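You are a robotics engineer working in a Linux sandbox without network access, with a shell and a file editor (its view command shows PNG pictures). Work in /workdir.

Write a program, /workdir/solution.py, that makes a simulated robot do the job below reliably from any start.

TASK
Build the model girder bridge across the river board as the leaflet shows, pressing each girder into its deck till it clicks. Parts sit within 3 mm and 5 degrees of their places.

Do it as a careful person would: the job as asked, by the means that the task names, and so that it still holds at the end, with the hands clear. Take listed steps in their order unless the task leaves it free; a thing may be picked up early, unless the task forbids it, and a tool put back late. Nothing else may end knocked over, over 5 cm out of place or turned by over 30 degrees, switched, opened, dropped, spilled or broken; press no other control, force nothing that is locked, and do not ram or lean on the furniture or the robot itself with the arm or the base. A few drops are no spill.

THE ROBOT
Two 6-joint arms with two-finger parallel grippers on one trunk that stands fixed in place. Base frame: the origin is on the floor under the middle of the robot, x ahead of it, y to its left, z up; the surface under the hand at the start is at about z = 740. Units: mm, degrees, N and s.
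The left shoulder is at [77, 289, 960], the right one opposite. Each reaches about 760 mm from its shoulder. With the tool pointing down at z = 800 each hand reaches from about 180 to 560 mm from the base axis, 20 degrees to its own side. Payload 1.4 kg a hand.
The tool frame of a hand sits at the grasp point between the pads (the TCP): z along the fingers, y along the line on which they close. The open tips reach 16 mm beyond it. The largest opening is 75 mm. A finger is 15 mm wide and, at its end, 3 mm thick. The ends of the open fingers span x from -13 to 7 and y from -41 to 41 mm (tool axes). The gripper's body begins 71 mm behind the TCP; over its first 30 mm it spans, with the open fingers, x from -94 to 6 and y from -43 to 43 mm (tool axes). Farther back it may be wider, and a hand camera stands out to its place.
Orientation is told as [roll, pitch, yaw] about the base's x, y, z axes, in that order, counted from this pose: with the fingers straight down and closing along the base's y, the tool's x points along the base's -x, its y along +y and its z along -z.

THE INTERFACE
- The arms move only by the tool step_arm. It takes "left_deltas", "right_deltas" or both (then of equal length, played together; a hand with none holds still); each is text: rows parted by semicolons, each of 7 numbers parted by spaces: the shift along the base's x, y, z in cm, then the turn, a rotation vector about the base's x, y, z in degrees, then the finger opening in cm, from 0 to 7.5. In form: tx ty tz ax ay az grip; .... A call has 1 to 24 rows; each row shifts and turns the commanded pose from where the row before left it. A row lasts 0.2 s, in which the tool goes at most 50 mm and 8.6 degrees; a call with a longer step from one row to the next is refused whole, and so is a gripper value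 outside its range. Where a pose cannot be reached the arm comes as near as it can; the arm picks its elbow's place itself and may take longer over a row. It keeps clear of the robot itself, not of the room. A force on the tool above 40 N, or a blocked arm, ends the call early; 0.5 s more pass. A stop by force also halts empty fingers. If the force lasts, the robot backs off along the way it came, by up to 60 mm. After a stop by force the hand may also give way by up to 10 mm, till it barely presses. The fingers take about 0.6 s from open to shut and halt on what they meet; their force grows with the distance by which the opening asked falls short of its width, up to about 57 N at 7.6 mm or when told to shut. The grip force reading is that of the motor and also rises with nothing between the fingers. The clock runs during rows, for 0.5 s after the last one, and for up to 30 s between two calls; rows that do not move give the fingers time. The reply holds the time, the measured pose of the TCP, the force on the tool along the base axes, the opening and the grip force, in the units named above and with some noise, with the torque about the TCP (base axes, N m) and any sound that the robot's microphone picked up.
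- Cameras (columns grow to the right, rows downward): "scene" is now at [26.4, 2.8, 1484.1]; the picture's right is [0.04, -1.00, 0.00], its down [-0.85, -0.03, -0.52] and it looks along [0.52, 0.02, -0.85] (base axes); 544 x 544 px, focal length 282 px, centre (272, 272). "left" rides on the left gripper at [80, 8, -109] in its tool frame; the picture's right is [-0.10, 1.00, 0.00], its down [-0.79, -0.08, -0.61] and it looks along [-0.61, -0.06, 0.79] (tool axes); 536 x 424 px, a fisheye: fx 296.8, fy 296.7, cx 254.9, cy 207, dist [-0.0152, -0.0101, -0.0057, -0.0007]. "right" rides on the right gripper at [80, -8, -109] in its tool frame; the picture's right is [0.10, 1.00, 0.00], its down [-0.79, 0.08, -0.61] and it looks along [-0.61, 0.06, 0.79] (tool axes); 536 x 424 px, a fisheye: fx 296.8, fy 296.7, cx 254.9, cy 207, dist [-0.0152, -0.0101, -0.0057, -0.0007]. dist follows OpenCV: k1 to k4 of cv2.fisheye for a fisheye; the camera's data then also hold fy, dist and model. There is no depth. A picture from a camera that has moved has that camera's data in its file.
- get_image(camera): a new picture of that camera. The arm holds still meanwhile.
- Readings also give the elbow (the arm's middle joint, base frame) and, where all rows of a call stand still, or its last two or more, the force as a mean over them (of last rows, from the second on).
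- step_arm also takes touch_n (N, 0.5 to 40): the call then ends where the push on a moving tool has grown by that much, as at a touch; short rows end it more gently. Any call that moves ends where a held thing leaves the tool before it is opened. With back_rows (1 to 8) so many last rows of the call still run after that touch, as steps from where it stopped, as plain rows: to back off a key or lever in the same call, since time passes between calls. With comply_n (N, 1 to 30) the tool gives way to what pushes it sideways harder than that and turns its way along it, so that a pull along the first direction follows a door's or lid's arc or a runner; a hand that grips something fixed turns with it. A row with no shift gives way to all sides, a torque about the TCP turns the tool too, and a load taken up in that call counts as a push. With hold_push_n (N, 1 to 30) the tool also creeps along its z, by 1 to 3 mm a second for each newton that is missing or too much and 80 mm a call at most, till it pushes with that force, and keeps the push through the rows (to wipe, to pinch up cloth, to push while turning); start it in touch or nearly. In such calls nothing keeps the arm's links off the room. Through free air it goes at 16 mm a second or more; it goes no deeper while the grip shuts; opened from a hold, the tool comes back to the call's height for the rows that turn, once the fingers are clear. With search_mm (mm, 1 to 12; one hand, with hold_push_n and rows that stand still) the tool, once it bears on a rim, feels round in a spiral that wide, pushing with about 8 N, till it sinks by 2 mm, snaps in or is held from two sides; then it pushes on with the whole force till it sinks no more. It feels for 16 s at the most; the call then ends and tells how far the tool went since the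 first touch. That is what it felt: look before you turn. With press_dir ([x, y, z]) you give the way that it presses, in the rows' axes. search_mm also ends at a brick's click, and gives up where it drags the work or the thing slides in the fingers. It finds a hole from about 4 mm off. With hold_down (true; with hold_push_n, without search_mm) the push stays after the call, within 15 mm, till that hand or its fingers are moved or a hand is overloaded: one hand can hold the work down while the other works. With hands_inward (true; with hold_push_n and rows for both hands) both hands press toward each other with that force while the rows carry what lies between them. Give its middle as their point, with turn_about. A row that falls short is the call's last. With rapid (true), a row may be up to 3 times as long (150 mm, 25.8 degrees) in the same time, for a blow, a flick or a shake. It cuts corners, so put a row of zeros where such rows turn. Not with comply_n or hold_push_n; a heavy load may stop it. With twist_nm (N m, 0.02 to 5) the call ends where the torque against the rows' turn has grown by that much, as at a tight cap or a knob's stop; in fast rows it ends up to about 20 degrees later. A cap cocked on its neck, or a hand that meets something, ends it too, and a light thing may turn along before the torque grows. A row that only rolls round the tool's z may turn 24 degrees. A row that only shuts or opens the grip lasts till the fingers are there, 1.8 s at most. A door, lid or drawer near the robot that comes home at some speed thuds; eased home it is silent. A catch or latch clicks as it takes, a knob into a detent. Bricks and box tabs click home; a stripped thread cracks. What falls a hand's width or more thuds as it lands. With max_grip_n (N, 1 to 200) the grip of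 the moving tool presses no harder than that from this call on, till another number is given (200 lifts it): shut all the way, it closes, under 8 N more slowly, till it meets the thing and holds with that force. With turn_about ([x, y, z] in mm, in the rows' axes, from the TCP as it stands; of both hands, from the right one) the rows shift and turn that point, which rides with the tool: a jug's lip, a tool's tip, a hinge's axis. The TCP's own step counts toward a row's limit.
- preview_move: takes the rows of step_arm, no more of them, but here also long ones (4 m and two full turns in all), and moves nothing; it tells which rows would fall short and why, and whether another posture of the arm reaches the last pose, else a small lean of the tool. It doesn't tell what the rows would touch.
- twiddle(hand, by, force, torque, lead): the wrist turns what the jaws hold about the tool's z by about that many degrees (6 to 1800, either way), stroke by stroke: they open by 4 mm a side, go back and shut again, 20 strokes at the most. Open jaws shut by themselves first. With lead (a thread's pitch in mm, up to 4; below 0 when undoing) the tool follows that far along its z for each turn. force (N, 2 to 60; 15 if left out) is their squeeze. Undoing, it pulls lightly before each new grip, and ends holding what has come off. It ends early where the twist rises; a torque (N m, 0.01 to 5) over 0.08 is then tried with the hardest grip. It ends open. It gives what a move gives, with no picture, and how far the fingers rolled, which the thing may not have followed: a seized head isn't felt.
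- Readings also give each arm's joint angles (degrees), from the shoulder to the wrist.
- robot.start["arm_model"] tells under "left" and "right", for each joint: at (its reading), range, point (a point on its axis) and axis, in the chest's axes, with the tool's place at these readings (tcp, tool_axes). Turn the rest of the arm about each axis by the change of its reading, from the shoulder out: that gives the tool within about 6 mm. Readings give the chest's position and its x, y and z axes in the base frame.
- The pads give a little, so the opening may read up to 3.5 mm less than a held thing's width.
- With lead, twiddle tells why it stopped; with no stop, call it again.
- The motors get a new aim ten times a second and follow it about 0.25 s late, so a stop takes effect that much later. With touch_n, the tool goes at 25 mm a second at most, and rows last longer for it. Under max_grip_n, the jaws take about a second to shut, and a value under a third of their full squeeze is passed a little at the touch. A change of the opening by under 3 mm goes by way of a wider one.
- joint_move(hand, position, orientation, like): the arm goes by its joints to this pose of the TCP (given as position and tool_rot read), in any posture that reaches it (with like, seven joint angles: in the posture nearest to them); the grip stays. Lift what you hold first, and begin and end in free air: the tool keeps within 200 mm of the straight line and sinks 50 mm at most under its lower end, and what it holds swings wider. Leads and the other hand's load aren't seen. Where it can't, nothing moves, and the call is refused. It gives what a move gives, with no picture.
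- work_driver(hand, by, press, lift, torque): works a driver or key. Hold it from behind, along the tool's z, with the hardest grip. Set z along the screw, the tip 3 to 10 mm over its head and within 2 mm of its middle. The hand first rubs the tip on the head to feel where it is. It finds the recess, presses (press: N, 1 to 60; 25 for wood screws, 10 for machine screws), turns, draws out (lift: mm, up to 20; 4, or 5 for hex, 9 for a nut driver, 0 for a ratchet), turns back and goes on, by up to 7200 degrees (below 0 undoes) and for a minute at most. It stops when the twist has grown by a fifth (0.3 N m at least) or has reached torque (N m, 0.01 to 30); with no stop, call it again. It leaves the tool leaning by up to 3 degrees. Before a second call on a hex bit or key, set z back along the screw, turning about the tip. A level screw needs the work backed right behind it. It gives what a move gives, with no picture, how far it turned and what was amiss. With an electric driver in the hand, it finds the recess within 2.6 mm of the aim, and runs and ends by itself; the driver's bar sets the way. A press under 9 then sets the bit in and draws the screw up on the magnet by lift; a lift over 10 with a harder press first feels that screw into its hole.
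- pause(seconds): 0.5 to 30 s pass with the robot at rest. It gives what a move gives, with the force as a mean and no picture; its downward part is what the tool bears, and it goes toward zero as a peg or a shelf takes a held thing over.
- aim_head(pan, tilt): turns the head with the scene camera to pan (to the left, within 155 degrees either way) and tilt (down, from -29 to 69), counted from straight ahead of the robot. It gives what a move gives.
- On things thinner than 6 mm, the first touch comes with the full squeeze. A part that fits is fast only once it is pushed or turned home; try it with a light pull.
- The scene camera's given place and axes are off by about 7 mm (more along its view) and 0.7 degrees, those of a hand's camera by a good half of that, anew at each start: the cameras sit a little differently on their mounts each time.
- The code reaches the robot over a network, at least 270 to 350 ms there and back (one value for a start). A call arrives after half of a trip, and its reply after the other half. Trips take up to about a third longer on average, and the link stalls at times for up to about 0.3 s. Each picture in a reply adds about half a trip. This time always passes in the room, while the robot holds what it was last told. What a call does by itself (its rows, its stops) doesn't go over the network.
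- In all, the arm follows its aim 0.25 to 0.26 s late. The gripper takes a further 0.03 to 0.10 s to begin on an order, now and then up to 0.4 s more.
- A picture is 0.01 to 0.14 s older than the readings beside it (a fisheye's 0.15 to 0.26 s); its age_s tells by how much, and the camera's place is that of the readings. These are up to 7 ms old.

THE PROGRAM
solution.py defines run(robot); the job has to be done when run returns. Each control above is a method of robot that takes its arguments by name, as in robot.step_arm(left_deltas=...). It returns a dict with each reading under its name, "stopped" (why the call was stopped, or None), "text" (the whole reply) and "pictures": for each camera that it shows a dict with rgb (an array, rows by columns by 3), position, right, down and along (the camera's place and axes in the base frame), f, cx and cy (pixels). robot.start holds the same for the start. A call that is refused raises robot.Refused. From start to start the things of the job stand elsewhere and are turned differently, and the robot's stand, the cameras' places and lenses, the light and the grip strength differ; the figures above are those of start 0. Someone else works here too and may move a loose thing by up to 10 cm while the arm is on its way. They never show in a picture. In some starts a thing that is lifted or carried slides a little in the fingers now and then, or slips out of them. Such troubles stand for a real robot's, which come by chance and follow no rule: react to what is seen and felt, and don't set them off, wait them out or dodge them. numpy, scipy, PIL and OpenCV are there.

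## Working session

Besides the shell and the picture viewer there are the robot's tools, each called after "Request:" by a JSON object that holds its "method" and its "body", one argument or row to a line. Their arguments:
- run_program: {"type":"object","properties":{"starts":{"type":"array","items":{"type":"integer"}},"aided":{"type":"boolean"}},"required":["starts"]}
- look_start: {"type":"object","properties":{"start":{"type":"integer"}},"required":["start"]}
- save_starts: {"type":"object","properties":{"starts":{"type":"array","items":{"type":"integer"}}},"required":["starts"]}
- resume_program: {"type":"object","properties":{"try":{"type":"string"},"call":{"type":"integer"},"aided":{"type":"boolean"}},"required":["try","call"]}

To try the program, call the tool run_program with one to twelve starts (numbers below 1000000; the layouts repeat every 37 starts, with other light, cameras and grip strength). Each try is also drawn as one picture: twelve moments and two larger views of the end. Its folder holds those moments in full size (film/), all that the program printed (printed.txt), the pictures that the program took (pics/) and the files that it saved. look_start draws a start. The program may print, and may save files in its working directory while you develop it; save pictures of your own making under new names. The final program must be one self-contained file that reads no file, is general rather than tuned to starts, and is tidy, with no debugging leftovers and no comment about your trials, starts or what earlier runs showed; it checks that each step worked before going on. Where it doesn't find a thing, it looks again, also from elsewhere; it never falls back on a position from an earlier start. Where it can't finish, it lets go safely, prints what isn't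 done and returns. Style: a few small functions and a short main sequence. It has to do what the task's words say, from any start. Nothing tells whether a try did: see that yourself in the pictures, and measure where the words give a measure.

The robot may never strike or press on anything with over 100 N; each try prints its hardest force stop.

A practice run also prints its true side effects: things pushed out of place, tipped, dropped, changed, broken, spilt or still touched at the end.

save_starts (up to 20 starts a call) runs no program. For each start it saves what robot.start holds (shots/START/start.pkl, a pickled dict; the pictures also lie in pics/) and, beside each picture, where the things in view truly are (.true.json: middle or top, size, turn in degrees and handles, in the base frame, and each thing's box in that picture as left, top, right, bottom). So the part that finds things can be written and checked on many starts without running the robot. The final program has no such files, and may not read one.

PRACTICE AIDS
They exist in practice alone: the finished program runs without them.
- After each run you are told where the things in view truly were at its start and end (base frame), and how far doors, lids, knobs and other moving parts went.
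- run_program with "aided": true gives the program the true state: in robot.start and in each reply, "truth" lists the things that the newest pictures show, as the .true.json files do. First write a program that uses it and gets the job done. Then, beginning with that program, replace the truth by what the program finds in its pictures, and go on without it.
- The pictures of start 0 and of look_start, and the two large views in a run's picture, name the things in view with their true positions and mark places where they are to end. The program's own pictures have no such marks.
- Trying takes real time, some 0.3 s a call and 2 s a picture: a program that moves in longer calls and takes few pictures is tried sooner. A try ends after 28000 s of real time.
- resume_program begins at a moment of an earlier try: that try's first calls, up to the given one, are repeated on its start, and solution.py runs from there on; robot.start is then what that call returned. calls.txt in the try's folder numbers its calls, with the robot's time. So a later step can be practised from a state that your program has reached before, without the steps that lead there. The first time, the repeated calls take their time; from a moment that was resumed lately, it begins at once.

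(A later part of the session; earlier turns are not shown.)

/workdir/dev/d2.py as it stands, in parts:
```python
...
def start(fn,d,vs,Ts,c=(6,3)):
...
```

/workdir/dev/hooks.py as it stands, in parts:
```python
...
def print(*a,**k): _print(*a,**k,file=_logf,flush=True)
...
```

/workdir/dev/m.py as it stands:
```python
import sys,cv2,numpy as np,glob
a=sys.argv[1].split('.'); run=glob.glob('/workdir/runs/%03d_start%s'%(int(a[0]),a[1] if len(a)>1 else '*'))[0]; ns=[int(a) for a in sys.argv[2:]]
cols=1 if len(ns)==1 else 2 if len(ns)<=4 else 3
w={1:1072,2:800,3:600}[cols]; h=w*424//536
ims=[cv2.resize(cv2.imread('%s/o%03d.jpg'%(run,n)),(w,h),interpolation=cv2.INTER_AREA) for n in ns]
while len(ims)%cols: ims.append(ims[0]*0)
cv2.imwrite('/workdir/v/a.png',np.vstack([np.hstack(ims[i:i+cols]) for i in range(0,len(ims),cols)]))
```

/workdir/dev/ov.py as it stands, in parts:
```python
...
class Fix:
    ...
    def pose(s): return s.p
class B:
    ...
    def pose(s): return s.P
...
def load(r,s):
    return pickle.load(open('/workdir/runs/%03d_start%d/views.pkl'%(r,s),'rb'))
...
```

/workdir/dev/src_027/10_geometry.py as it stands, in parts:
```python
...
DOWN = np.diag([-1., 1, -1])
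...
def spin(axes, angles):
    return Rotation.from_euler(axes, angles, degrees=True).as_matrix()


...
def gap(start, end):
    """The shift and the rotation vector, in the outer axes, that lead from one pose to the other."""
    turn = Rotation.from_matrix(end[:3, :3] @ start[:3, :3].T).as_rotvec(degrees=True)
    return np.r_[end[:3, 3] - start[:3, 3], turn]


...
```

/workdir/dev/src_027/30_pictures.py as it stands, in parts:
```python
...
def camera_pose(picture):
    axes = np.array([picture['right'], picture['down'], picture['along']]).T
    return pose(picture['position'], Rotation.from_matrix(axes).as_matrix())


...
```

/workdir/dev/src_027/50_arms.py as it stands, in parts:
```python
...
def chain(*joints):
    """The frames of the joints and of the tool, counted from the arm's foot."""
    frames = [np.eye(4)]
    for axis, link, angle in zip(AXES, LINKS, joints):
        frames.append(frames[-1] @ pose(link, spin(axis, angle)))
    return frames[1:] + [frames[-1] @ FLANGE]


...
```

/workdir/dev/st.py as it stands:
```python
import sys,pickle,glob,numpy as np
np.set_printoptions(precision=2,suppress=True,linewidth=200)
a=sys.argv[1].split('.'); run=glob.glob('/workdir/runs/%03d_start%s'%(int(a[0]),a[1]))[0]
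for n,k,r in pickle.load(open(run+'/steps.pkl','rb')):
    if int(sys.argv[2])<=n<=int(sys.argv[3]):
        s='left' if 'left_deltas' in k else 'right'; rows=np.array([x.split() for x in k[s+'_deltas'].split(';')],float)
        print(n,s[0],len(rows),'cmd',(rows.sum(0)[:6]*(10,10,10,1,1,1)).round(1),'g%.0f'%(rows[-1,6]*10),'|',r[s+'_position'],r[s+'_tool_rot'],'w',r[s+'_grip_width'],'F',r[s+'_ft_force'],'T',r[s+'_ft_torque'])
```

```bash
cd /workdir; grep -n -B4 -A7 '#518' runs/027_start26/log.txt | cut -c1-160 | head -24; python dev/st.py 27.26 513 522 | cut -c1-175;  python dev/m.py 27.26 518 521; cd dev; cat > q10.py <<'E'
from ov import *
V=load(27,26); st=pickle.load(open('/workdir/runs/027_start26/start.pkl','rb'))
for a,side in (('right',-1),('left',1)):
    T0=pose(st[a+'_position'],spin('xyz',st[a+'_tool_rot'])@DOWN); br=inv(T0)@camera_pose(st['pictures'][a]); G=[]
    for v in V:
        if v['arm']==a:
            T=pose((60,300*side,960))@chain(*v['joints'])[-1]; G.append(gap(np.eye(4),inv(T)@camera_pose(v['picture'])@inv(br)))
    np.set_printoptions(precision=2); G=np.array(G); print(a,np.median(G,0),np.percentile(abs(G-np.median(G,0)),68,0)); print(G[40:48])
E
python q10.py
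```

```text
455-  #514 girder ok 0.63/93 0.63/94 0.63/94 d[0.7 -0.4 -0.4 0 -0.2 0] err[-2 6.8 0.8 0.4]
456-   miss 514 [2.2 -0.9 8.5 -0.6 -0.3 2.5] [-4.1 -1.3 1.3]
457-   settle 0 False [-1.3 0.5]
458-  #517 river board ok 0.42/235 0.42/236 0.42/237 d[0 -0.3 -0.1 0 0 0] err[-0.6 6.9 0.8 0.9]
459:  #518 river board NO 0.10/-152 0.16/-127 0.20/-109 d[0 0 0 0 0 0] err
460-  #517 deck NO 0.15/-73 0.15/-72 d[0 0 0 0 0 0] err
461:  #518 deck NO 0.14/-49 0.23/-25 d[0 0 0 0 0 0] err
462-  #517 girder NO 0.12/-53 0.23/-18 0.23/-20 d[0 0 0 0 0 0] err
463:  #518 girder ok 0.48/8 0.51/10 0.57/14 d[0.2 -0.1 0 0 0 -0.1] err[19.6 21.9 23.9 1.3]
464-   miss 518 [11.1 9 33.7 0.7 -0.1 1.4] [-4.8 -3.2 5.8]
465-  move right 519 calls 1 miss [14.4 11 16.1 3.1 -3.8 1] F [4.1 1.7 -1.5] q3 -64
466-  move right 520 calls 1 miss [10.8 7.9 3.4 1.6 -1.4 0.7] F [7.1 3 1.5] q3 -59
467-  move right 521 calls 1 miss [1.5 0.4 -1.1 -0.4 0.6 0] F [-7.3 -3.4 -2] q3 -62
468-  #523 river board ok 0.52/392 0.52/393 0.52/395 d[0.2 0 0.1 0.1 0 0] err[-0.6 6.8 0.8 0.9]
469-  #523 deck ok 0.41/33 0.42/37 d[0 0 0 0 0 -0.1] err[-1 6 0.7 0.8]
470-  #523 girder ok 0.12/-60 0.17/-38 0.70/104 d[15.6 8.7 16.7 2.6 -2.5 0.1] err[0.7 8.2 7.4 1]
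513 r 13 cmd [-0.  -2.5 -7.2 -0.9  0.2 -0.4] g0 | [519.7, 16.9, 909.4] [-2.4, -44.8, 96.3] w 3.9 F [-4.1, -1.3, 1.3] T [-0.09, 0.03, 0.0]
515 r 2 cmd [-0.4  2.3  5.8  0.7 -0.3  0.3] g0 | [519.4, 18.1, 912.6] [-2.6, -44.8, 96.6] w 3.9 F [-10.0, -4.7, -1.9] T [0.08, -0.06, 0.0]
516 r 2 cmd [-5.3 -2.2  5.7 -2.1  5.5 -2.4] g0 | [528.1, 24.7, 932.2] [-1.9, -46.2, 95.0] w 4.0 F [-4.8, -3.2, 5.8] T [0.41, -0.05, 0.04]
519 r 4 cmd [-13.4  -8.9 -19.2  -3.3   5.   -1.2] g0 | [505.8, 8.3, 896.8] [10.4, -39.8, 84.4] w 3.9 F [4.1, 1.7, -1.5] T [0.09, -0.13, 0.02]
520 r 3 cmd [ 9.8  7.9 13.3  3.  -4.   1. ] g0 | [509.3, 11.0, 907.3] [7.4, -41.5, 86.6] w 3.9 F [7.1, 3.0, 1.5] T [-0.07, 0.05, 0.01]
521 r 2 cmd [ 6.9  5.5  0.6  1.5 -1.5  0.7] g0 | [518.5, 18.0, 910.3] [4.6, -43.5, 89.2] w 3.9 F [-7.3, -3.4, -2.0] T [-0.04, -0.04, -0.02]
522 r 21 cmd [ -3.4  -2.8 -10.5   1.5  -4.1  -0.4] g0 | [512.9, 16.5, 899.5] [0.0, -45.2, 92.3] w 3.9 F [7.8, 3.4, 0.5] T [0.01, 0.06, 0.0]
right [ 0.27  0.58 -1.26  0.05 -0.01  0.04] [0.25 0.77 0.33 0.05 0.03 0.03]
[[ 1.02  1.81 -0.88  0.02  0.01  0.09]
 [ 0.76  1.27 -0.6  -0.02 -0.05  0.07]
 [ 0.47  1.33 -0.45 -0.02  0.   -0.01]
 [ 0.51  1.37 -0.72 -0.02 -0.04  0.07]
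 [ 0.13  1.24 -1.52  0.12 -0.04  0.06]
 [ 0.24  1.12 -1.39  0.08 -0.06  0.07]
 [ 0.09  1.14 -1.64 -0.01 -0.07  0.05]
 [-0.17  1.72 -1.27  0.1   0.    0.05]]
left [ 0.12 -0.05 -0.49 -0.01 -0.02 -0.05] [0.6  0.74 0.27 0.04 0.04 0.04]
[[ 0.14  0.73 -0.28 -0.04  0.01 -0.07]
 [-0.1   0.73 -0.32 -0.06 -0.04 -0.08]
 [-0.07  0.65 -0.37 -0.05 -0.06 -0.05]
 [-0.2   0.48 -0.21 -0.07 -0.07 -0.06]
 [-0.07 -0.72 -0.79  0.   -0.08 -0.  ]
 [-0.04 -0.9  -0.39 -0.   -0.06 -0.06]
 [-0.31 -0.88 -0.36  0.01 -0.04 -0.03]
 [ 0.15 -0.58 -0.69  0.05 -0.05 -0.03]][ WARN:0@0.017] global loadsave.cpp:275 findDecoder imread_('/workdir/runs/027_start26/o521.jpg'): can't open/read file: check file path/integrity
Traceback (most recent call last):
  File "/workdir/dev/m.py", line 5, in <module>
    ims=[cv2.resize(cv2.imread('%s/o%03d.jpg'%(run,n)),(w,h),interpolation=cv2.INTER_AREA) for n in ns]
         ~~~~~~~~~~^^^^^^^^^^^^^^^^^^^^^^^^^^^^^^^^^^^^^^^^^^^^^^^^^^^^^^^^^^^^^^^^^^^^^^^
cv2.error: OpenCV(4.12.0) /io/opencv/modules/imgproc/src/resize.cpp:4208: error: (-215:Assertion failed) !ssize.empty() in function 'resize'
```

View /workdir/v/a.png

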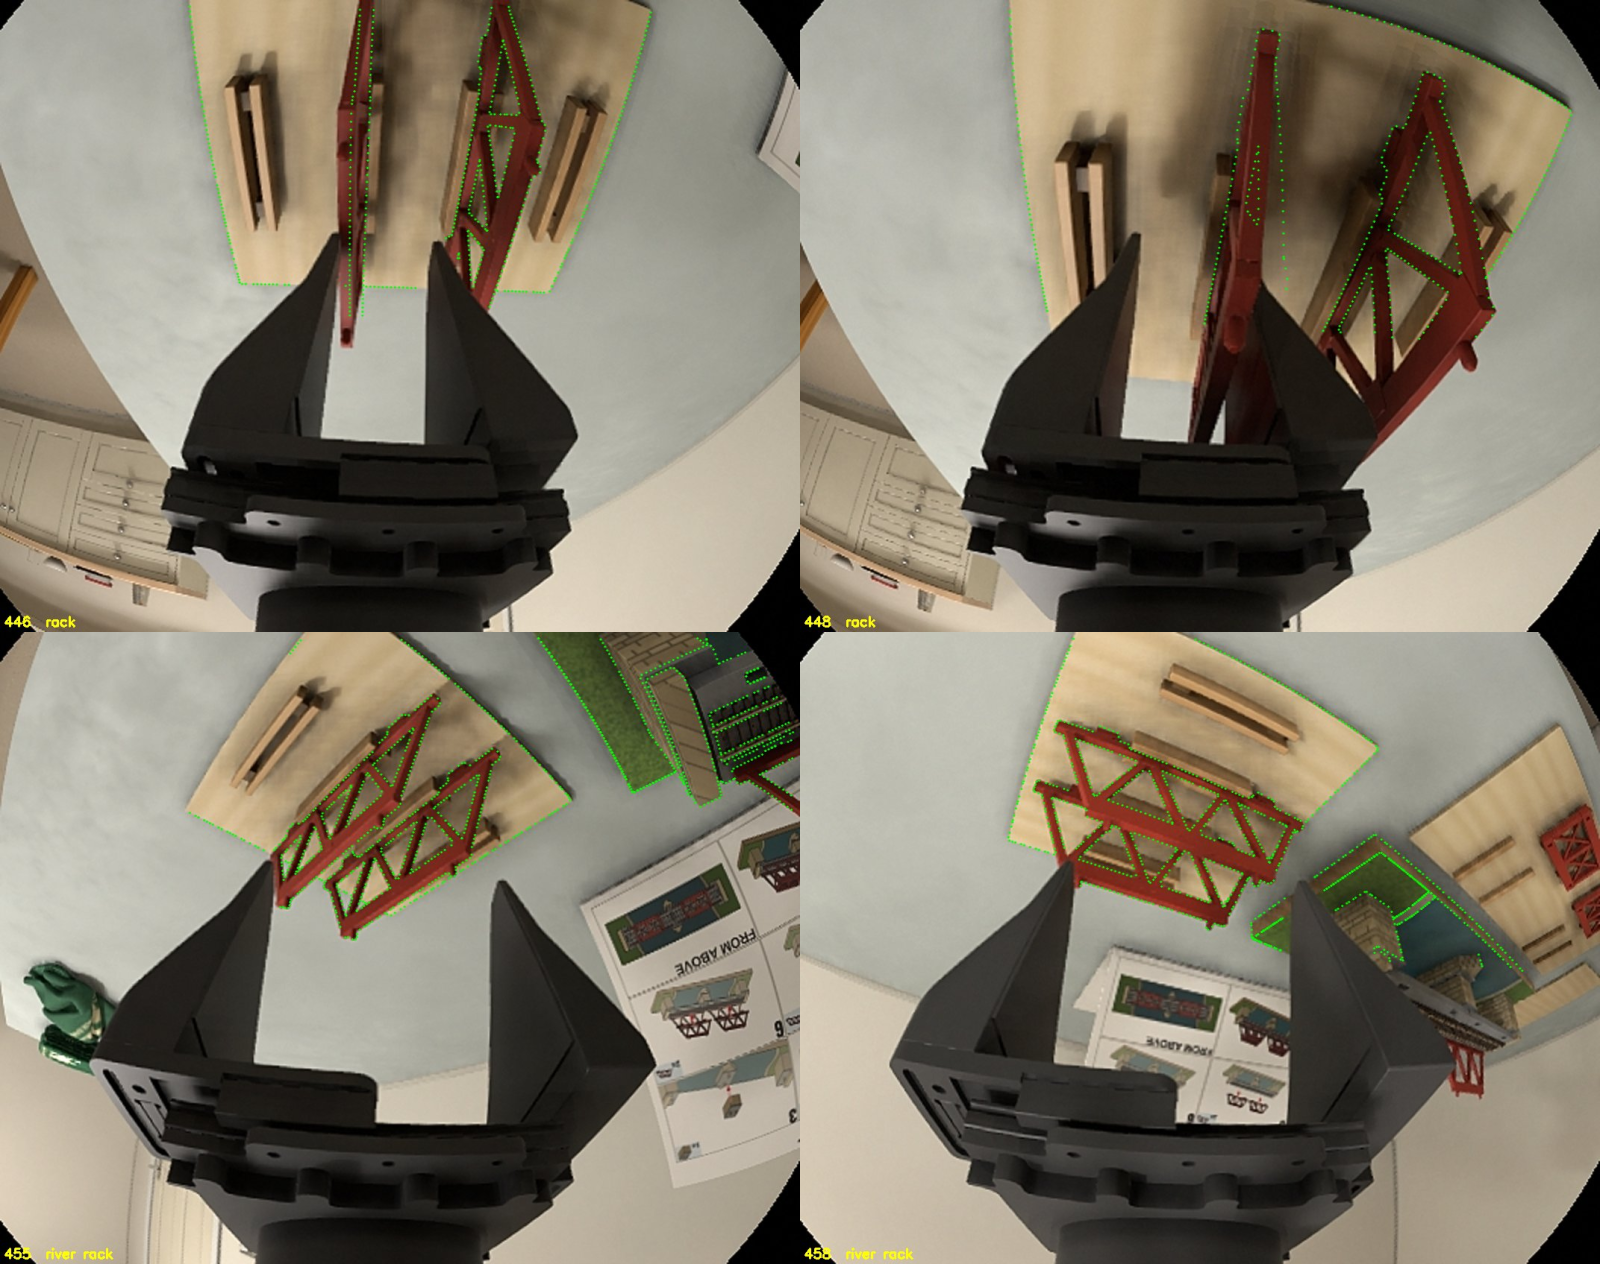

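```bash
cd /workdir; ls; ls src dev; wc -l src/*.py; cat build.sh
```

```text
build.sh
crop.py
dev
pics
runs
shots
solution.py
src
start0
v
dev:
D9.pkl
T9.pkl
T9b.pkl
all.sh
bd.py
c1.py
cal.py
cal2.py
cal3.py
cal4.py
cases.pkl
col.pkl
col.py
cols.npy
core.py
cov.py
d2.py
d3.py
d4.py
dim2.py
dims.py
dr
dry.py
dry.txt
dry3.txt
dry_a.txt
dry_b.txt
edge.py
ev.py
ev_a.npy
ev_b.npy
ev_b2.npy
ev_base.npy
ev_c.npy
ev_c2.npy
evf.py
exlib.py
f1.py
f2.py
f3.py
f4.py
f5.py
f6.py
fcases.pkl
fing.py
hc.py
ho.py
hooks.py
hp.py
hv.py
kin.py
kin0.py
lay.py
left.pkl
m.py
mont.py
off.py
ov.py
q1.py
q10.py
q2.py
q3.py
q4.py
q5.py
q6.py
q7.py
q8.py
q9.py
reach.py
right.pkl
riv.npy
rs.py
src_023
src_024
src_025
src_026
src_027
st.py
t1.py
t2.py
t3.py
t4.py
t5.py
t6.py
tb.py
tf.py
th.py
tk.py
tp.py
tp2.py
tq.py
tr.py
tt.py
va.py
vb.py
vc.py
vis0.py
vis1.py
w1.txt
w2.txt

src:
10_geometry.py
20_shapes.py
30_pictures.py
40_filter.py
50_arms.py
60_site.py
65_seeing.py
70_plan.py
80_skills.py
85_boards.py
87_mishaps.py
90_job.py
   85 src/10_geometry.py
  216 src/20_shapes.py
  134 src/30_pictures.py
  139 src/40_filter.py
  253 src/50_arms.py
  122 src/60_site.py
  165 src/65_seeing.py
   44 src/70_plan.py
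  223 src/80_skills.py
   58 src/85_boards.py
   78 src/87_mishaps.py
   88 src/90_job.py
 1605 total
#!/bin/bash
# ./build.sh         -> final solution.py ; ./build.sh dev [extra.py] -> with hooks
cd /workdir
python - "$@" <<'PY'
import sys,glob
src='\n\n'.join(open(f).read().rstrip('\n')+'\n' for f in sorted(glob.glob('src/*.py')))
open('dev/core.py','w').write(src)
if len(sys.argv)>1:
    src+='\n\n'+open('dev/hooks.py').read()
    for f in sys.argv[2:]: src+='\n\n'+open(f).read()
open('solution.py','w').write(src)
PY
```

```bash
cd /workdir; cat src/10_geometry.py src/20_shapes.py src/30_pictures.py
```

```text
"""Builds the model girder bridge.

One filter holds the places of all parts and the errors of both arms and all cameras; every picture refines it by
matching the edges of the parts' known shapes. Lengths are in mm, angles in degrees. The frame of a part has x across
the bridge, y along it and z up from the middle of its foot.
"""
import itertools
from contextlib import suppress
from functools import lru_cache

import cv2
import numpy as np
from numpy.linalg import inv, norm
from scipy.linalg import block_diag
from scipy.ndimage import gaussian_filter1d
from scipy.spatial import ConvexHull
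from scipy.spatial.transform import Rotation

TABLE = 740.
SIGNS = (-1, 1)
DOWN = np.diag([-1., 1, -1])
RANDOM = np.random.default_rng(0)


class Trouble(Exception):
    """A step did not work."""


# ---------------------------------------------------------------- geometry

def spin(axes, angles):
    return Rotation.from_euler(axes, angles, degrees=True).as_matrix()


def pose(shift=(0, 0, 0), turn=np.eye(3)):
    """A pose as a 4 x 4 matrix, or a stack of them."""
    result = np.zeros(np.broadcast_shapes(np.shape(shift)[:-1], turn.shape[:-2]) + (4, 4))
    result[..., :3, :3], result[..., :3, 3], result[..., 3, 3] = turn, shift, 1
    return result


def flat(x, y, z, yaw=0):
    return pose((x, y, z), spin('z', yaw))


def raised(place, height):
    return pose((0, 0, height)) @ place


def carry(place, points):
    return np.asarray(points, float) @ place[:3, :3].T + place[:3, 3]


def unit(vectors):
    return vectors / (norm(vectors, axis=-1, keepdims=True) + 1e-12)


def yaw_of(place):
    return np.degrees(np.arctan2(place[1, 0], place[0, 0]))


def twist(change):
    return pose(change[:3], Rotation.from_rotvec(change[3:], degrees=True).as_matrix())


def gap(start, end):
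    """The shift and the rotation vector, in the outer axes, that lead from one pose to the other."""
    turn = Rotation.from_matrix(end[:3, :3] @ start[:3, :3].T).as_rotvec(degrees=True)
    return np.r_[end[:3, 3] - start[:3, 3], turn]


def backed(tool, way):
    return tool @ pose((0, 0, -way))


def grid(*values):
    return np.array(list(itertools.product(*values)), float)


def adjoint(place):
    """Turns a small motion in a frame's own axes into one about the outer origin."""
    turn = place[:3, :3]
    return np.block([[turn, np.radians(np.cross(place[:3, 3], turn.T)).T], [np.zeros((3, 3)), turn]])


# ---------------------------------------------------------------- shapes

# Per material, measured against the table top: log red/green, log blue/green, log brightness and log texture,
# first their means and then their spreads.
MATERIALS = {
    'other': (0, 0, -.3, -3.5, .4, .4, .9, 1.2),
    'table': (0, 0, -.05, -5.5, .02, .03, .3, .6),
    'wood': (.15, -.23, -.03, -5.3, .045, .08, .3, .8),
    'grass': (-.17, -.56, -.48, -4, .04, .08, .3, .5),
    'water': (-.26, .07, -.55, -5.1, .06, .06, .35, .6),
    'sand': (.09, -.13, -.08, -4.5, .04, .07, .3, .5),
    'timber': (.21, -.31, -.5, -3.7, .08, .12, .4, .7),
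    'stone': (.13, -.21, -.32, -3.5, .035, .06, .35, .55),
    'grey': (.02, .02, -.21, -4.6, .025, .035, .25, .9),
    'track': (.09, -.06, -.75, -2.1, .06, .08, .4, .5),
    'brass': (.12, -.12, -.35, -2.1, .05, .08, .4, .4),
    'hole': (.1, -.05, -1, -2.3, .25, .15, .6, .7),
    'red': (.92, -.21, -.7, -3.3, .18, .11, .4, .9),
    'black': (.03, .03, -1.1, -3.8, .12, .12, .45, .8),
}
PAINT = {name: number for number, name in enumerate(MATERIALS)}
COLOURS = np.array(list(MATERIALS.values()), np.float32)
SHADE = np.float32([.045, -.07, -1])

# Cross sections of a finger in the tool frame: z, x of its back, y of its inner and of its outer face.
FINGER = np.array([(16, -5.1, 0, 1.1), (10, -12.1, 0, 2.6), (-12, -29.2, .4, 6.5), (-25, -40.4, 1.1, 11.9),
                   (-44, -60, 1.9, 19.7), (-54, -94, 2.3, 22.4), (-70, -94, 2.6, 23)])


class Solid:
    """A convex piece of a body."""

    def __init__(self, corners, side, top=None):
        self.corners = corners = np.array(corners, float)
        hull = ConvexHull(corners)
        self.planes = hull.equations[np.unique(hull.equations.round(4) + 0., axis=0, return_index=True)[1]]
        touch = np.abs(corners @ self.planes[:, :3].T + self.planes[:, 3]) < 1e-3
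        self.edges = [corners[[i, j]] for i, j in itertools.combinations(hull.vertices, 2)
                      if (touch[i] & touch[j]).sum() > 1]
        self.paint = np.where(self.planes[:, 2] > .99, PAINT[top or side], PAINT[side])
        self.triangles = corners[hull.simplices]
        self.low, self.high = corners.min(0), corners.max(0)
        self.middle, self.radius = (self.low + self.high) / 2, norm(self.high - self.low) / 2


def prism(outline, low, high, *paints):
    return Solid([(x, y, z) for x, y in outline for z in (low, high)], *paints)


def block(x, y, width, length, low, high, *paints):
    return prism([(x + i * width / 2, y + j * length / 2) for i in SIGNS for j in SIGNS], low, high, *paints)


def bar(start, end, width):
    side = unit(np.subtract(end, start)) @ [[0, 1], [-1, 0]] * width / 2
    return [start + side, start - side, end + side, end - side]


def ring(x, y, radius):
    return [(x + radius * np.cos(a), y + radius * np.sin(a)) for a in np.radians(np.arange(0, 360, 45))]


def peg(x, y, z, height=9):
    levels = (3, 0), (3, height - 3), (1.6, height)
    return Solid([(*point, z + rise) for radius, rise in levels for point in ring(x, y, radius)], 'timber')


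def masonry(length, width, height):
    return [block(0, 0, length - 1.4, width - 2, 0, height - 3, 'stone'), block(0, 0, length, width, height - 3, height, 'grey')]


def river_shape():
    def strip(xs, sign, inner, outer, paint):
        shore = [(x, sign * y - 5.2 * np.sin(x / 20.2) * (y < 230)) for x in xs for y in (inner, outer)]
        return prism(shore, 19.99, 20.01, paint)

    cuts = np.linspace(-75, 75, 11)
    bands = (140.2, 152.5, 'sand'), (152.5, 230, 'grass')
    return ([block(0, 0, 150, 460, 1.4, 20, 'timber', 'water')]
            + [strip(xs, sign, *band) for xs in zip(cuts, cuts[1:]) for sign in SIGNS for band in bands]
            + [peg(22 * i, 182.6 * j, 20, 10) for i in SIGNS for j in (-1, 0, 1)])


def abutment_shape():
    return masonry(76, 40, 56) + [block(0, 11.5, 74.2, 15, 56, 66, 'stone'), peg(0, -6.5, 56)]


def footing_shape():
    points = [prism([(37.3 * i, 20), (37.3 * i, -20), (58 * i, 0)], 0, 17, 'stone') for i in SIGNS]
    return masonry(76, 42, 20) + points + [peg(22 * i, 0, 20) for i in SIGNS]


def pier_shape():
    return masonry(68, 34, 36) + [peg(0, 8.7 * i, 36) for i in SIGNS]


def deck_shape():
    return ([block(0, 0, 58, 183, 0, 10, 'grey'), block(0, 0, 30.2, 178, 10, 12, 'track')]
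            + [block(23.5 * i, 55 * j, 5.8, 14.8, 9.99, 10.01, 'hole') for i in SIGNS for j in SIGNS]
            + [block(8.7 * i, 0, 1.4, 182, 12, 15, 'brass') for i in SIGNS])


def girder_shape():
    def strut(foot, head):
        return Solid([(x, y, z) for y, z in bar((foot, 10.8), (head, 67.4), 4.4) for x in (-2, 2)], 'red')

    struts = (78.3, 52.5), (26, 51.7), (26.3, .3)
    return ([block(0, 0, 5, 170, 8, 14, 'red'), block(0, 0, 5, 107.4, 62, 73, 'red')]
            + [block(0, 55 * i, 5, 14, 0, 8, 'red') for i in SIGNS]
            + [block(0, 42 * i, 2.7, 2.7, 73, 80, 'red') for i in SIGNS]
            + [strut(foot * i, head * i) for foot, head in struts for i in SIGNS])


def bracing_shape():
    return ([block(23.65 * i, 0, 10.7, 100, 0, 8, 'red') for i in SIGNS]
            + [prism(ring(23.6 * i, 42 * j, 2.3), 7.99, 8.01, 'hole') for i in SIGNS for j in SIGNS]
            + [block(0, y, 36.6, 5.8, 1, 7, 'red') for y in (-47.1, 0, 47.1)]
            + [prism(bar((-18.3 * i, 1.8 * j), (18.3 * i, 45.5 * j), 3), 4, 5.5, 'red') for i in SIGNS for j in SIGNS])


def rack_shape():
    rails = [block(x + 5.6 * i, 0, 5, 80, 6, 20.5, 'wood') for x in (-75, -25, 25, 75) for i in SIGNS]
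    return [block(0, 0, 199, 189, 0, 6, 'wood')] + rails


@lru_cache
def hand_shape(opening):
    """A hand in the tool frame: twelve pieces of fingers, then the body and the camera."""
    def corners(sign, z, back, inner, outer):
        return [(x, sign * (opening / 2 + y), z) for x in (back, 6.5) for y in (inner, outer)]

    return ([Solid(corners(sign, *a) + corners(sign, *b), 'black')
             for a, b in zip(FINGER, FINGER[1:]) for sign in SIGNS]
            + [block(x, 0, 31, 90, -86, -68, 'black') for x in (-80, -49, -18)]
            + [block(-55, 0, 82, 62, -125, -86, 'black'), block(-44, 0, 80, 94, -200, -125, 'black'),
               block(28, 0, 84, 24, -125, -105, 'black'), block(86, 0, 36, 44, -135, -98, 'black')])


def link_shapes():
    """The forearm and the wrist, roughly, in the frames of their joints."""
    cube = grid(SIGNS, SIGNS, SIGNS) * 40
    return [Solid(np.vstack([cube, cube + (245, 0, 60)]), 'other')], [block(35, 0, 140, 70, -40, 80, 'black')]


def edge_points(solids, spacing):
    """Points along all edges, and the step from each to the next."""
    points, steps = [], []
    for start, end in (edge for solid in solids for edge in solid.edges):
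        count = int(norm(end - start) / spacing + .3)
        points += [start + (end - start) * (i + .5) / count for i in range(count)]
        steps += [(end - start) / max(count, 1)] * count
    return np.array(points), np.array(steps)


def face_points(solids, count=400):
    """Random points on the outer faces: place, normal times area, and material."""
    corners = np.concatenate([solid.triangles for solid in solids])
    areas = np.cross(corners[:, 1] - corners[:, 0], corners[:, 2] - corners[:, 0]) / 2
    owners = np.repeat(solids, [len(solid.triangles) for solid in solids])
    chosen = RANDOM.choice(len(corners), count, p=norm(areas, axis=1) / norm(areas, axis=1).sum())
    points = (RANDOM.dirichlet((1, 1, 1), count)[:, None] @ corners[chosen])[:, 0]
    faces = [(solid.planes @ np.r_[point, 1]).argmax() for solid, point in zip(owners[chosen], points)]
    normals = np.array([solid.planes[face, :3] for solid, face in zip(owners[chosen], faces)])
    paint = np.array([solid.paint[face] for solid, face in zip(owners[chosen], faces)])
    outside = np.c_[points + .005 * normals, np.ones(count)].T
    free = np.min([(solid.planes @ outside).max(0) for solid in solids], 0) > 0
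    return points[free], normals[free] * norm(areas, axis=1).sum() / count, paint[free]


def distance(points, solids):
    """How far points lie outside the solids, up to 30 mm."""
    result = np.full(points.shape[:-1], 30.)
    low, high = np.min([solid.low for solid in solids], 0), np.max([solid.high for solid in solids], 0)
    near = ((points > low - 30) & (points < high + 30)).all(-1)
    if near.any():
        points = np.c_[points[near], np.ones(near.sum())].T
        result[near] = np.min([(solid.planes @ points).max(0) for solid in solids if solid.high[2] - solid.low[2] > .1], 0)
    return np.minimum(result, 30)


def hand_skin():
    """Points all over the shut hand, and how each moves as it opens."""
    sections = np.vstack([FINGER, (FINGER[2:5] + FINGER[1:4]) / 2])
    finger = np.array([(x, y, z) for z, back, inner, outer in sections
                       for x in np.linspace(back, 6.5, 2 - int(back / 13)) for y in (inner, max(outer, 3))])
    rest = hand_shape(0)[12:]
    rest = np.unique(np.vstack([edge_points(rest, 22)[0]] + [solid.corners for solid in rest]), axis=0)
    jaws = np.repeat([.5, -.5, 0], [len(finger), len(finger), len(rest)])
    return np.vstack([finger, finger * (1, -1, 1), rest]), np.outer(jaws, (0, 1, 0))


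HAND_SKIN, HAND_JAWS = hand_skin()


def cast(eye, rays, bodies):
    """Where rays first meet the bodies: distance, material and the face's normal."""
    depth, paint, normal = np.full(len(rays), 1e9), np.zeros(len(rays), int), np.zeros((len(rays), 3))
    for body in bodies:
        place = body.pose()
        origin, ways = carry(inv(place), eye), rays @ place[:3, :3]
        for solid in body.solids:
            toward = solid.middle - origin
            outside = toward @ toward - solid.radius ** 2
            near = np.flatnonzero(ways @ toward > (np.sqrt(outside) if outside > 0 else -1e9))
            if len(near):
                rate = ways[near] @ solid.planes[:, :3].T + 1e-12
                reach = -(solid.planes @ np.r_[origin, 1]) / rate
                entries = np.where(rate < 0, reach, -1e9)
                entry, face = entries.max(1), entries.argmax(1)
                hit = (entry > 0) & (entry < np.where(rate > 0, reach, 1e9).min(1)) & (entry < depth[near])
                near, face = near[hit], face[hit]
                depth[near], paint[near] = entry[hit], solid.paint[face]
                normal[near] = solid.planes[face, :3] @ place[:3, :3].T
    return depth, paint, normal


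# ---------------------------------------------------------------- pictures

def camera_pose(picture):
    axes = np.array([picture['right'], picture['down'], picture['along']]).T
    return pose(picture['position'], Rotation.from_matrix(axes).as_matrix())


def sample(image, pixels):
    pixels = pixels.astype(np.float32)
    return cv2.remap(image, pixels[..., 0], pixels[..., 1], cv2.INTER_LINEAR, borderMode=cv2.BORDER_REPLICATE)


def likeness(colours, paint):
    """From 0 to 1: how well colours suit a material, in more or less shade."""
    mean, spread = COLOURS[paint, :3] + .2 * SHADE, COLOURS[paint, 4:7]
    offset, shade = (colours[..., :3] - mean) / spread, .35 * SHADE / spread
    deviation = (offset ** 2).sum(-1) - (offset * shade).sum(-1) ** 2 / (1 + (shade ** 2).sum(-1))
    return (1 + deviation / 6) ** -2.5


class View:
    """A picture with its lens, the place of its camera and its colours as measured against the table top."""

    def __init__(self, picture, camera, covers=()):
        self.lens, self.camera, self.place = picture, camera, camera.pose()
        self.centre = np.array([picture['cx'], picture['cy']])
        self.focal = np.array([picture['f'], picture.get('fy', picture['f'])])
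        self.bend = [*picture['dist'][::-1], 1] if 'dist' in picture else None
        self.rgb = cv2.GaussianBlur(picture['rgb'].astype(np.float32), (0, 0), .6)
        self.hidden = self.blind_spots(covers)
        logs, bright = np.log(self.rgb + 3), np.log(self.rgb.mean(2) + 3)
        grain = cv2.GaussianBlur(np.abs(bright - cv2.medianBlur(bright, 5)), (0, 0), 2.5)
        self.colours = np.dstack([logs[..., 0] - logs[..., 1], logs[..., 2] - logs[..., 1], bright, np.log(grain + 1e-3)])
        camera.tint = self.table_tint() if camera.tint is None else camera.tint
        self.colours -= np.float32([*camera.tint, np.percentile(bright[~self.hidden], 70), 0])

    def cover(self, mask, corners):
        """Marks the pixels of a convex shape whose corners are given in the camera's axes."""
        if corners[:, 2].min() > 0:
            cv2.fillConvexPoly(mask, cv2.convexHull(self.pixels(corners).round().astype(np.int32)), 1)

    def blind_spots(self, covers):
        """The pixels outside the lens's circle or behind the given solids of the camera's own hand."""
        hidden = np.zeros(self.rgb.shape[:2], np.uint8)
        hidden[[0, -1]] = hidden[:, [0, -1]] = 1
        hidden[cv2.blur(self.rgb.max(2), (3, 3)) < 6] = 1
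        for solid in covers:
            self.cover(hidden, carry(inv(self.camera.local), solid.corners))
        if self.bend:
            hidden[int(self.pixels(carry(inv(self.camera.local), (6.5, 0, -52)))[1]):] = 1
        return cv2.dilate(hidden, np.ones((7, 7), np.uint8)) > 0

    def table_tint(self):
        """The commonest colour where the picture shows the table top."""
        rows, columns = np.nonzero(~self.hidden & (self.colours[..., 2] > 4.2) & (self.colours[..., 2] < 5.5))
        x, y, _ = self.ground(np.c_[columns, rows], TABLE).T
        tints = cv2.blur(self.colours, (3, 3))[rows, columns, :2][(x > 330) & (x < 750) & (np.abs(y) < 650)]
        counts, reds, blues = np.histogram2d(*tints.T, bins=80, range=[(-.2, .3), (-.35, .2)])
        red, blue = np.unravel_index(cv2.GaussianBlur(counts, (0, 0), 2).argmax(), counts.shape)
        return np.median(tints[norm(tints - (reds[red], blues[blue]), axis=1) < .04], axis=0)

    def pixels(self, points):
        """Projects points given in the camera's axes."""
        radius = np.hypot(points[..., :1], points[..., 1:2]) + 1e-9
        if self.bend:
            angle = np.arctan2(radius, points[..., 2:])
            scale = angle * np.polyval(self.bend, np.minimum(angle, 1.3) ** 2) / radius
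        else:
            scale = 1 / np.maximum(points[..., 2:], 1e-3)
        return self.centre + self.focal * scale * points[..., :2]

    def project(self, points):
        return self.pixels(carry(inv(self.place), points))

    def rays(self, pixels):
        offset = (pixels - self.centre) / self.focal
        angle = radius = norm(offset, axis=-1, keepdims=True) + 1e-9
        for _ in range(8):
            angle = radius / np.polyval(self.bend, np.minimum(angle, 1.3) ** 2) if self.bend else np.arctan(radius)
        return np.concatenate([offset * np.sin(angle) / radius, np.cos(angle)], -1) @ self.place[:3, :3].T

    def ground(self, pixels, height):
        rays = self.rays(pixels)
        return self.place[:3, 3] + rays * (height - self.place[2, 3]) / np.minimum(rays[:, 2:], -1e-3)

    def index(self, pixels):
        column, row = np.moveaxis(np.clip(pixels + .5, 0, np.array(self.hidden.shape[::-1]) - 1).astype(int), -1, 0)
        return row, column

    def odds(self, bodies):
        """Per pixel and material: the odds of that material against any. The bodies' own pixels tell nothing."""
        deviation = (((self.colours[:, :, None] - COLOURS[:, :4]) / COLOURS[:, 4:]) ** 2).sum(-1)
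        density = (1 + deviation / 6) ** -5 / COLOURS[:, 4:].prod(-1)
        blank = self.hidden.astype(np.uint8)
        for body in [body for body in bodies if body.parent is not self.camera.parent]:
            for solid in body.solids:
                self.cover(blank, carry(inv(self.place) @ body.pose(), solid.corners))
        return np.where(blank[..., None], .6, density / density.mean(-1, keepdims=True)).astype(np.float32)

    def outline(self, body, bodies):
        """The visible points of a body where two materials meet, with their normals in the picture and the materials."""
        place = body.pose()
        points = carry(place, body.points)
        pixels = self.project(points)
        along = self.project(points + .1 * body.steps @ place[:3, :3].T) - pixels
        thinned = np.arange(len(points)) * .618 % 1 < norm(along, axis=1) * 10 / 3
        keep = thinned & ~self.hidden[self.index(pixels)]
        points, pixels, normals = points[keep], pixels[keep], unit(along[keep]) @ [[0, 1], [-1, 0]]
        eye = self.place[:3, 3]
        depth, paint, _ = cast(eye, self.rays(np.vstack([pixels - .03 * normals, pixels + .03 * normals])), bodies)
        paint = paint.reshape(2, -1).T
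        keep = (np.abs(depth.reshape(2, -1).min(0) - norm(points - eye, axis=1)) < .6) & (paint[:, 0] != paint[:, 1])
        return points[keep], normals[keep], paint[keep]

    def edges(self, points, normals, paint, reach):
        """Along each normal, in half pixels: where edges lie, and how well each suits the expected materials."""
        offsets = np.arange(-reach - 3, reach + 3.1, .5)
        lines = self.project(points)[:, None] + offsets[:, None] * normals[:, None]
        aside = (normals @ [[0, 1.5], [-1.5, 0]])[:, None]
        left, middle, right = (sample(self.rgb, lines + i * aside) for i in (-1, 0, 1))
        mean = (left + middle + right) / 3
        across, along = (np.sqrt(g.mean(-1) ** 2 + 3 * ((g - g.mean(-1, keepdims=True)) ** 2).sum(-1))
                         for g in (np.gradient(mean, .5, axis=1), (right - left) / 3))
        before, after = np.roll(across, 1, 1), np.roll(across, -1, 1)
        peak = (across > before) & (across >= after) & ~self.hidden[self.index(lines)]
        offsets = offsets + peak * .25 * (after - before) / np.maximum(2 * across - before - after, 1e-6)
        sharp = across ** 2 / (across ** 2 + 2 * along ** 2 + (.02 * (mean.mean(-1) + 12)) ** 2)
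        colours = (sample(self.colours, lines + .7 * aside) + sample(self.colours, lines - .7 * aside)) / 2
        suits = [np.where(side > 0, likeness(colours, side), 1) for side in (paint[:, :1], paint[:, 1:])]
        proper, swapped = (np.prod([np.maximum(np.roll(suit, 3 * i, 1), np.roll(suit, 5 * i, 1))
                                    for suit, i in zip(suits, order)], axis=0) for order in ((1, -1), (-1, 1)))
        return offsets[:, 6:-6], (peak * sharp * proper / np.sqrt(proper + swapped + 1e-9))[:, 6:-6]
```

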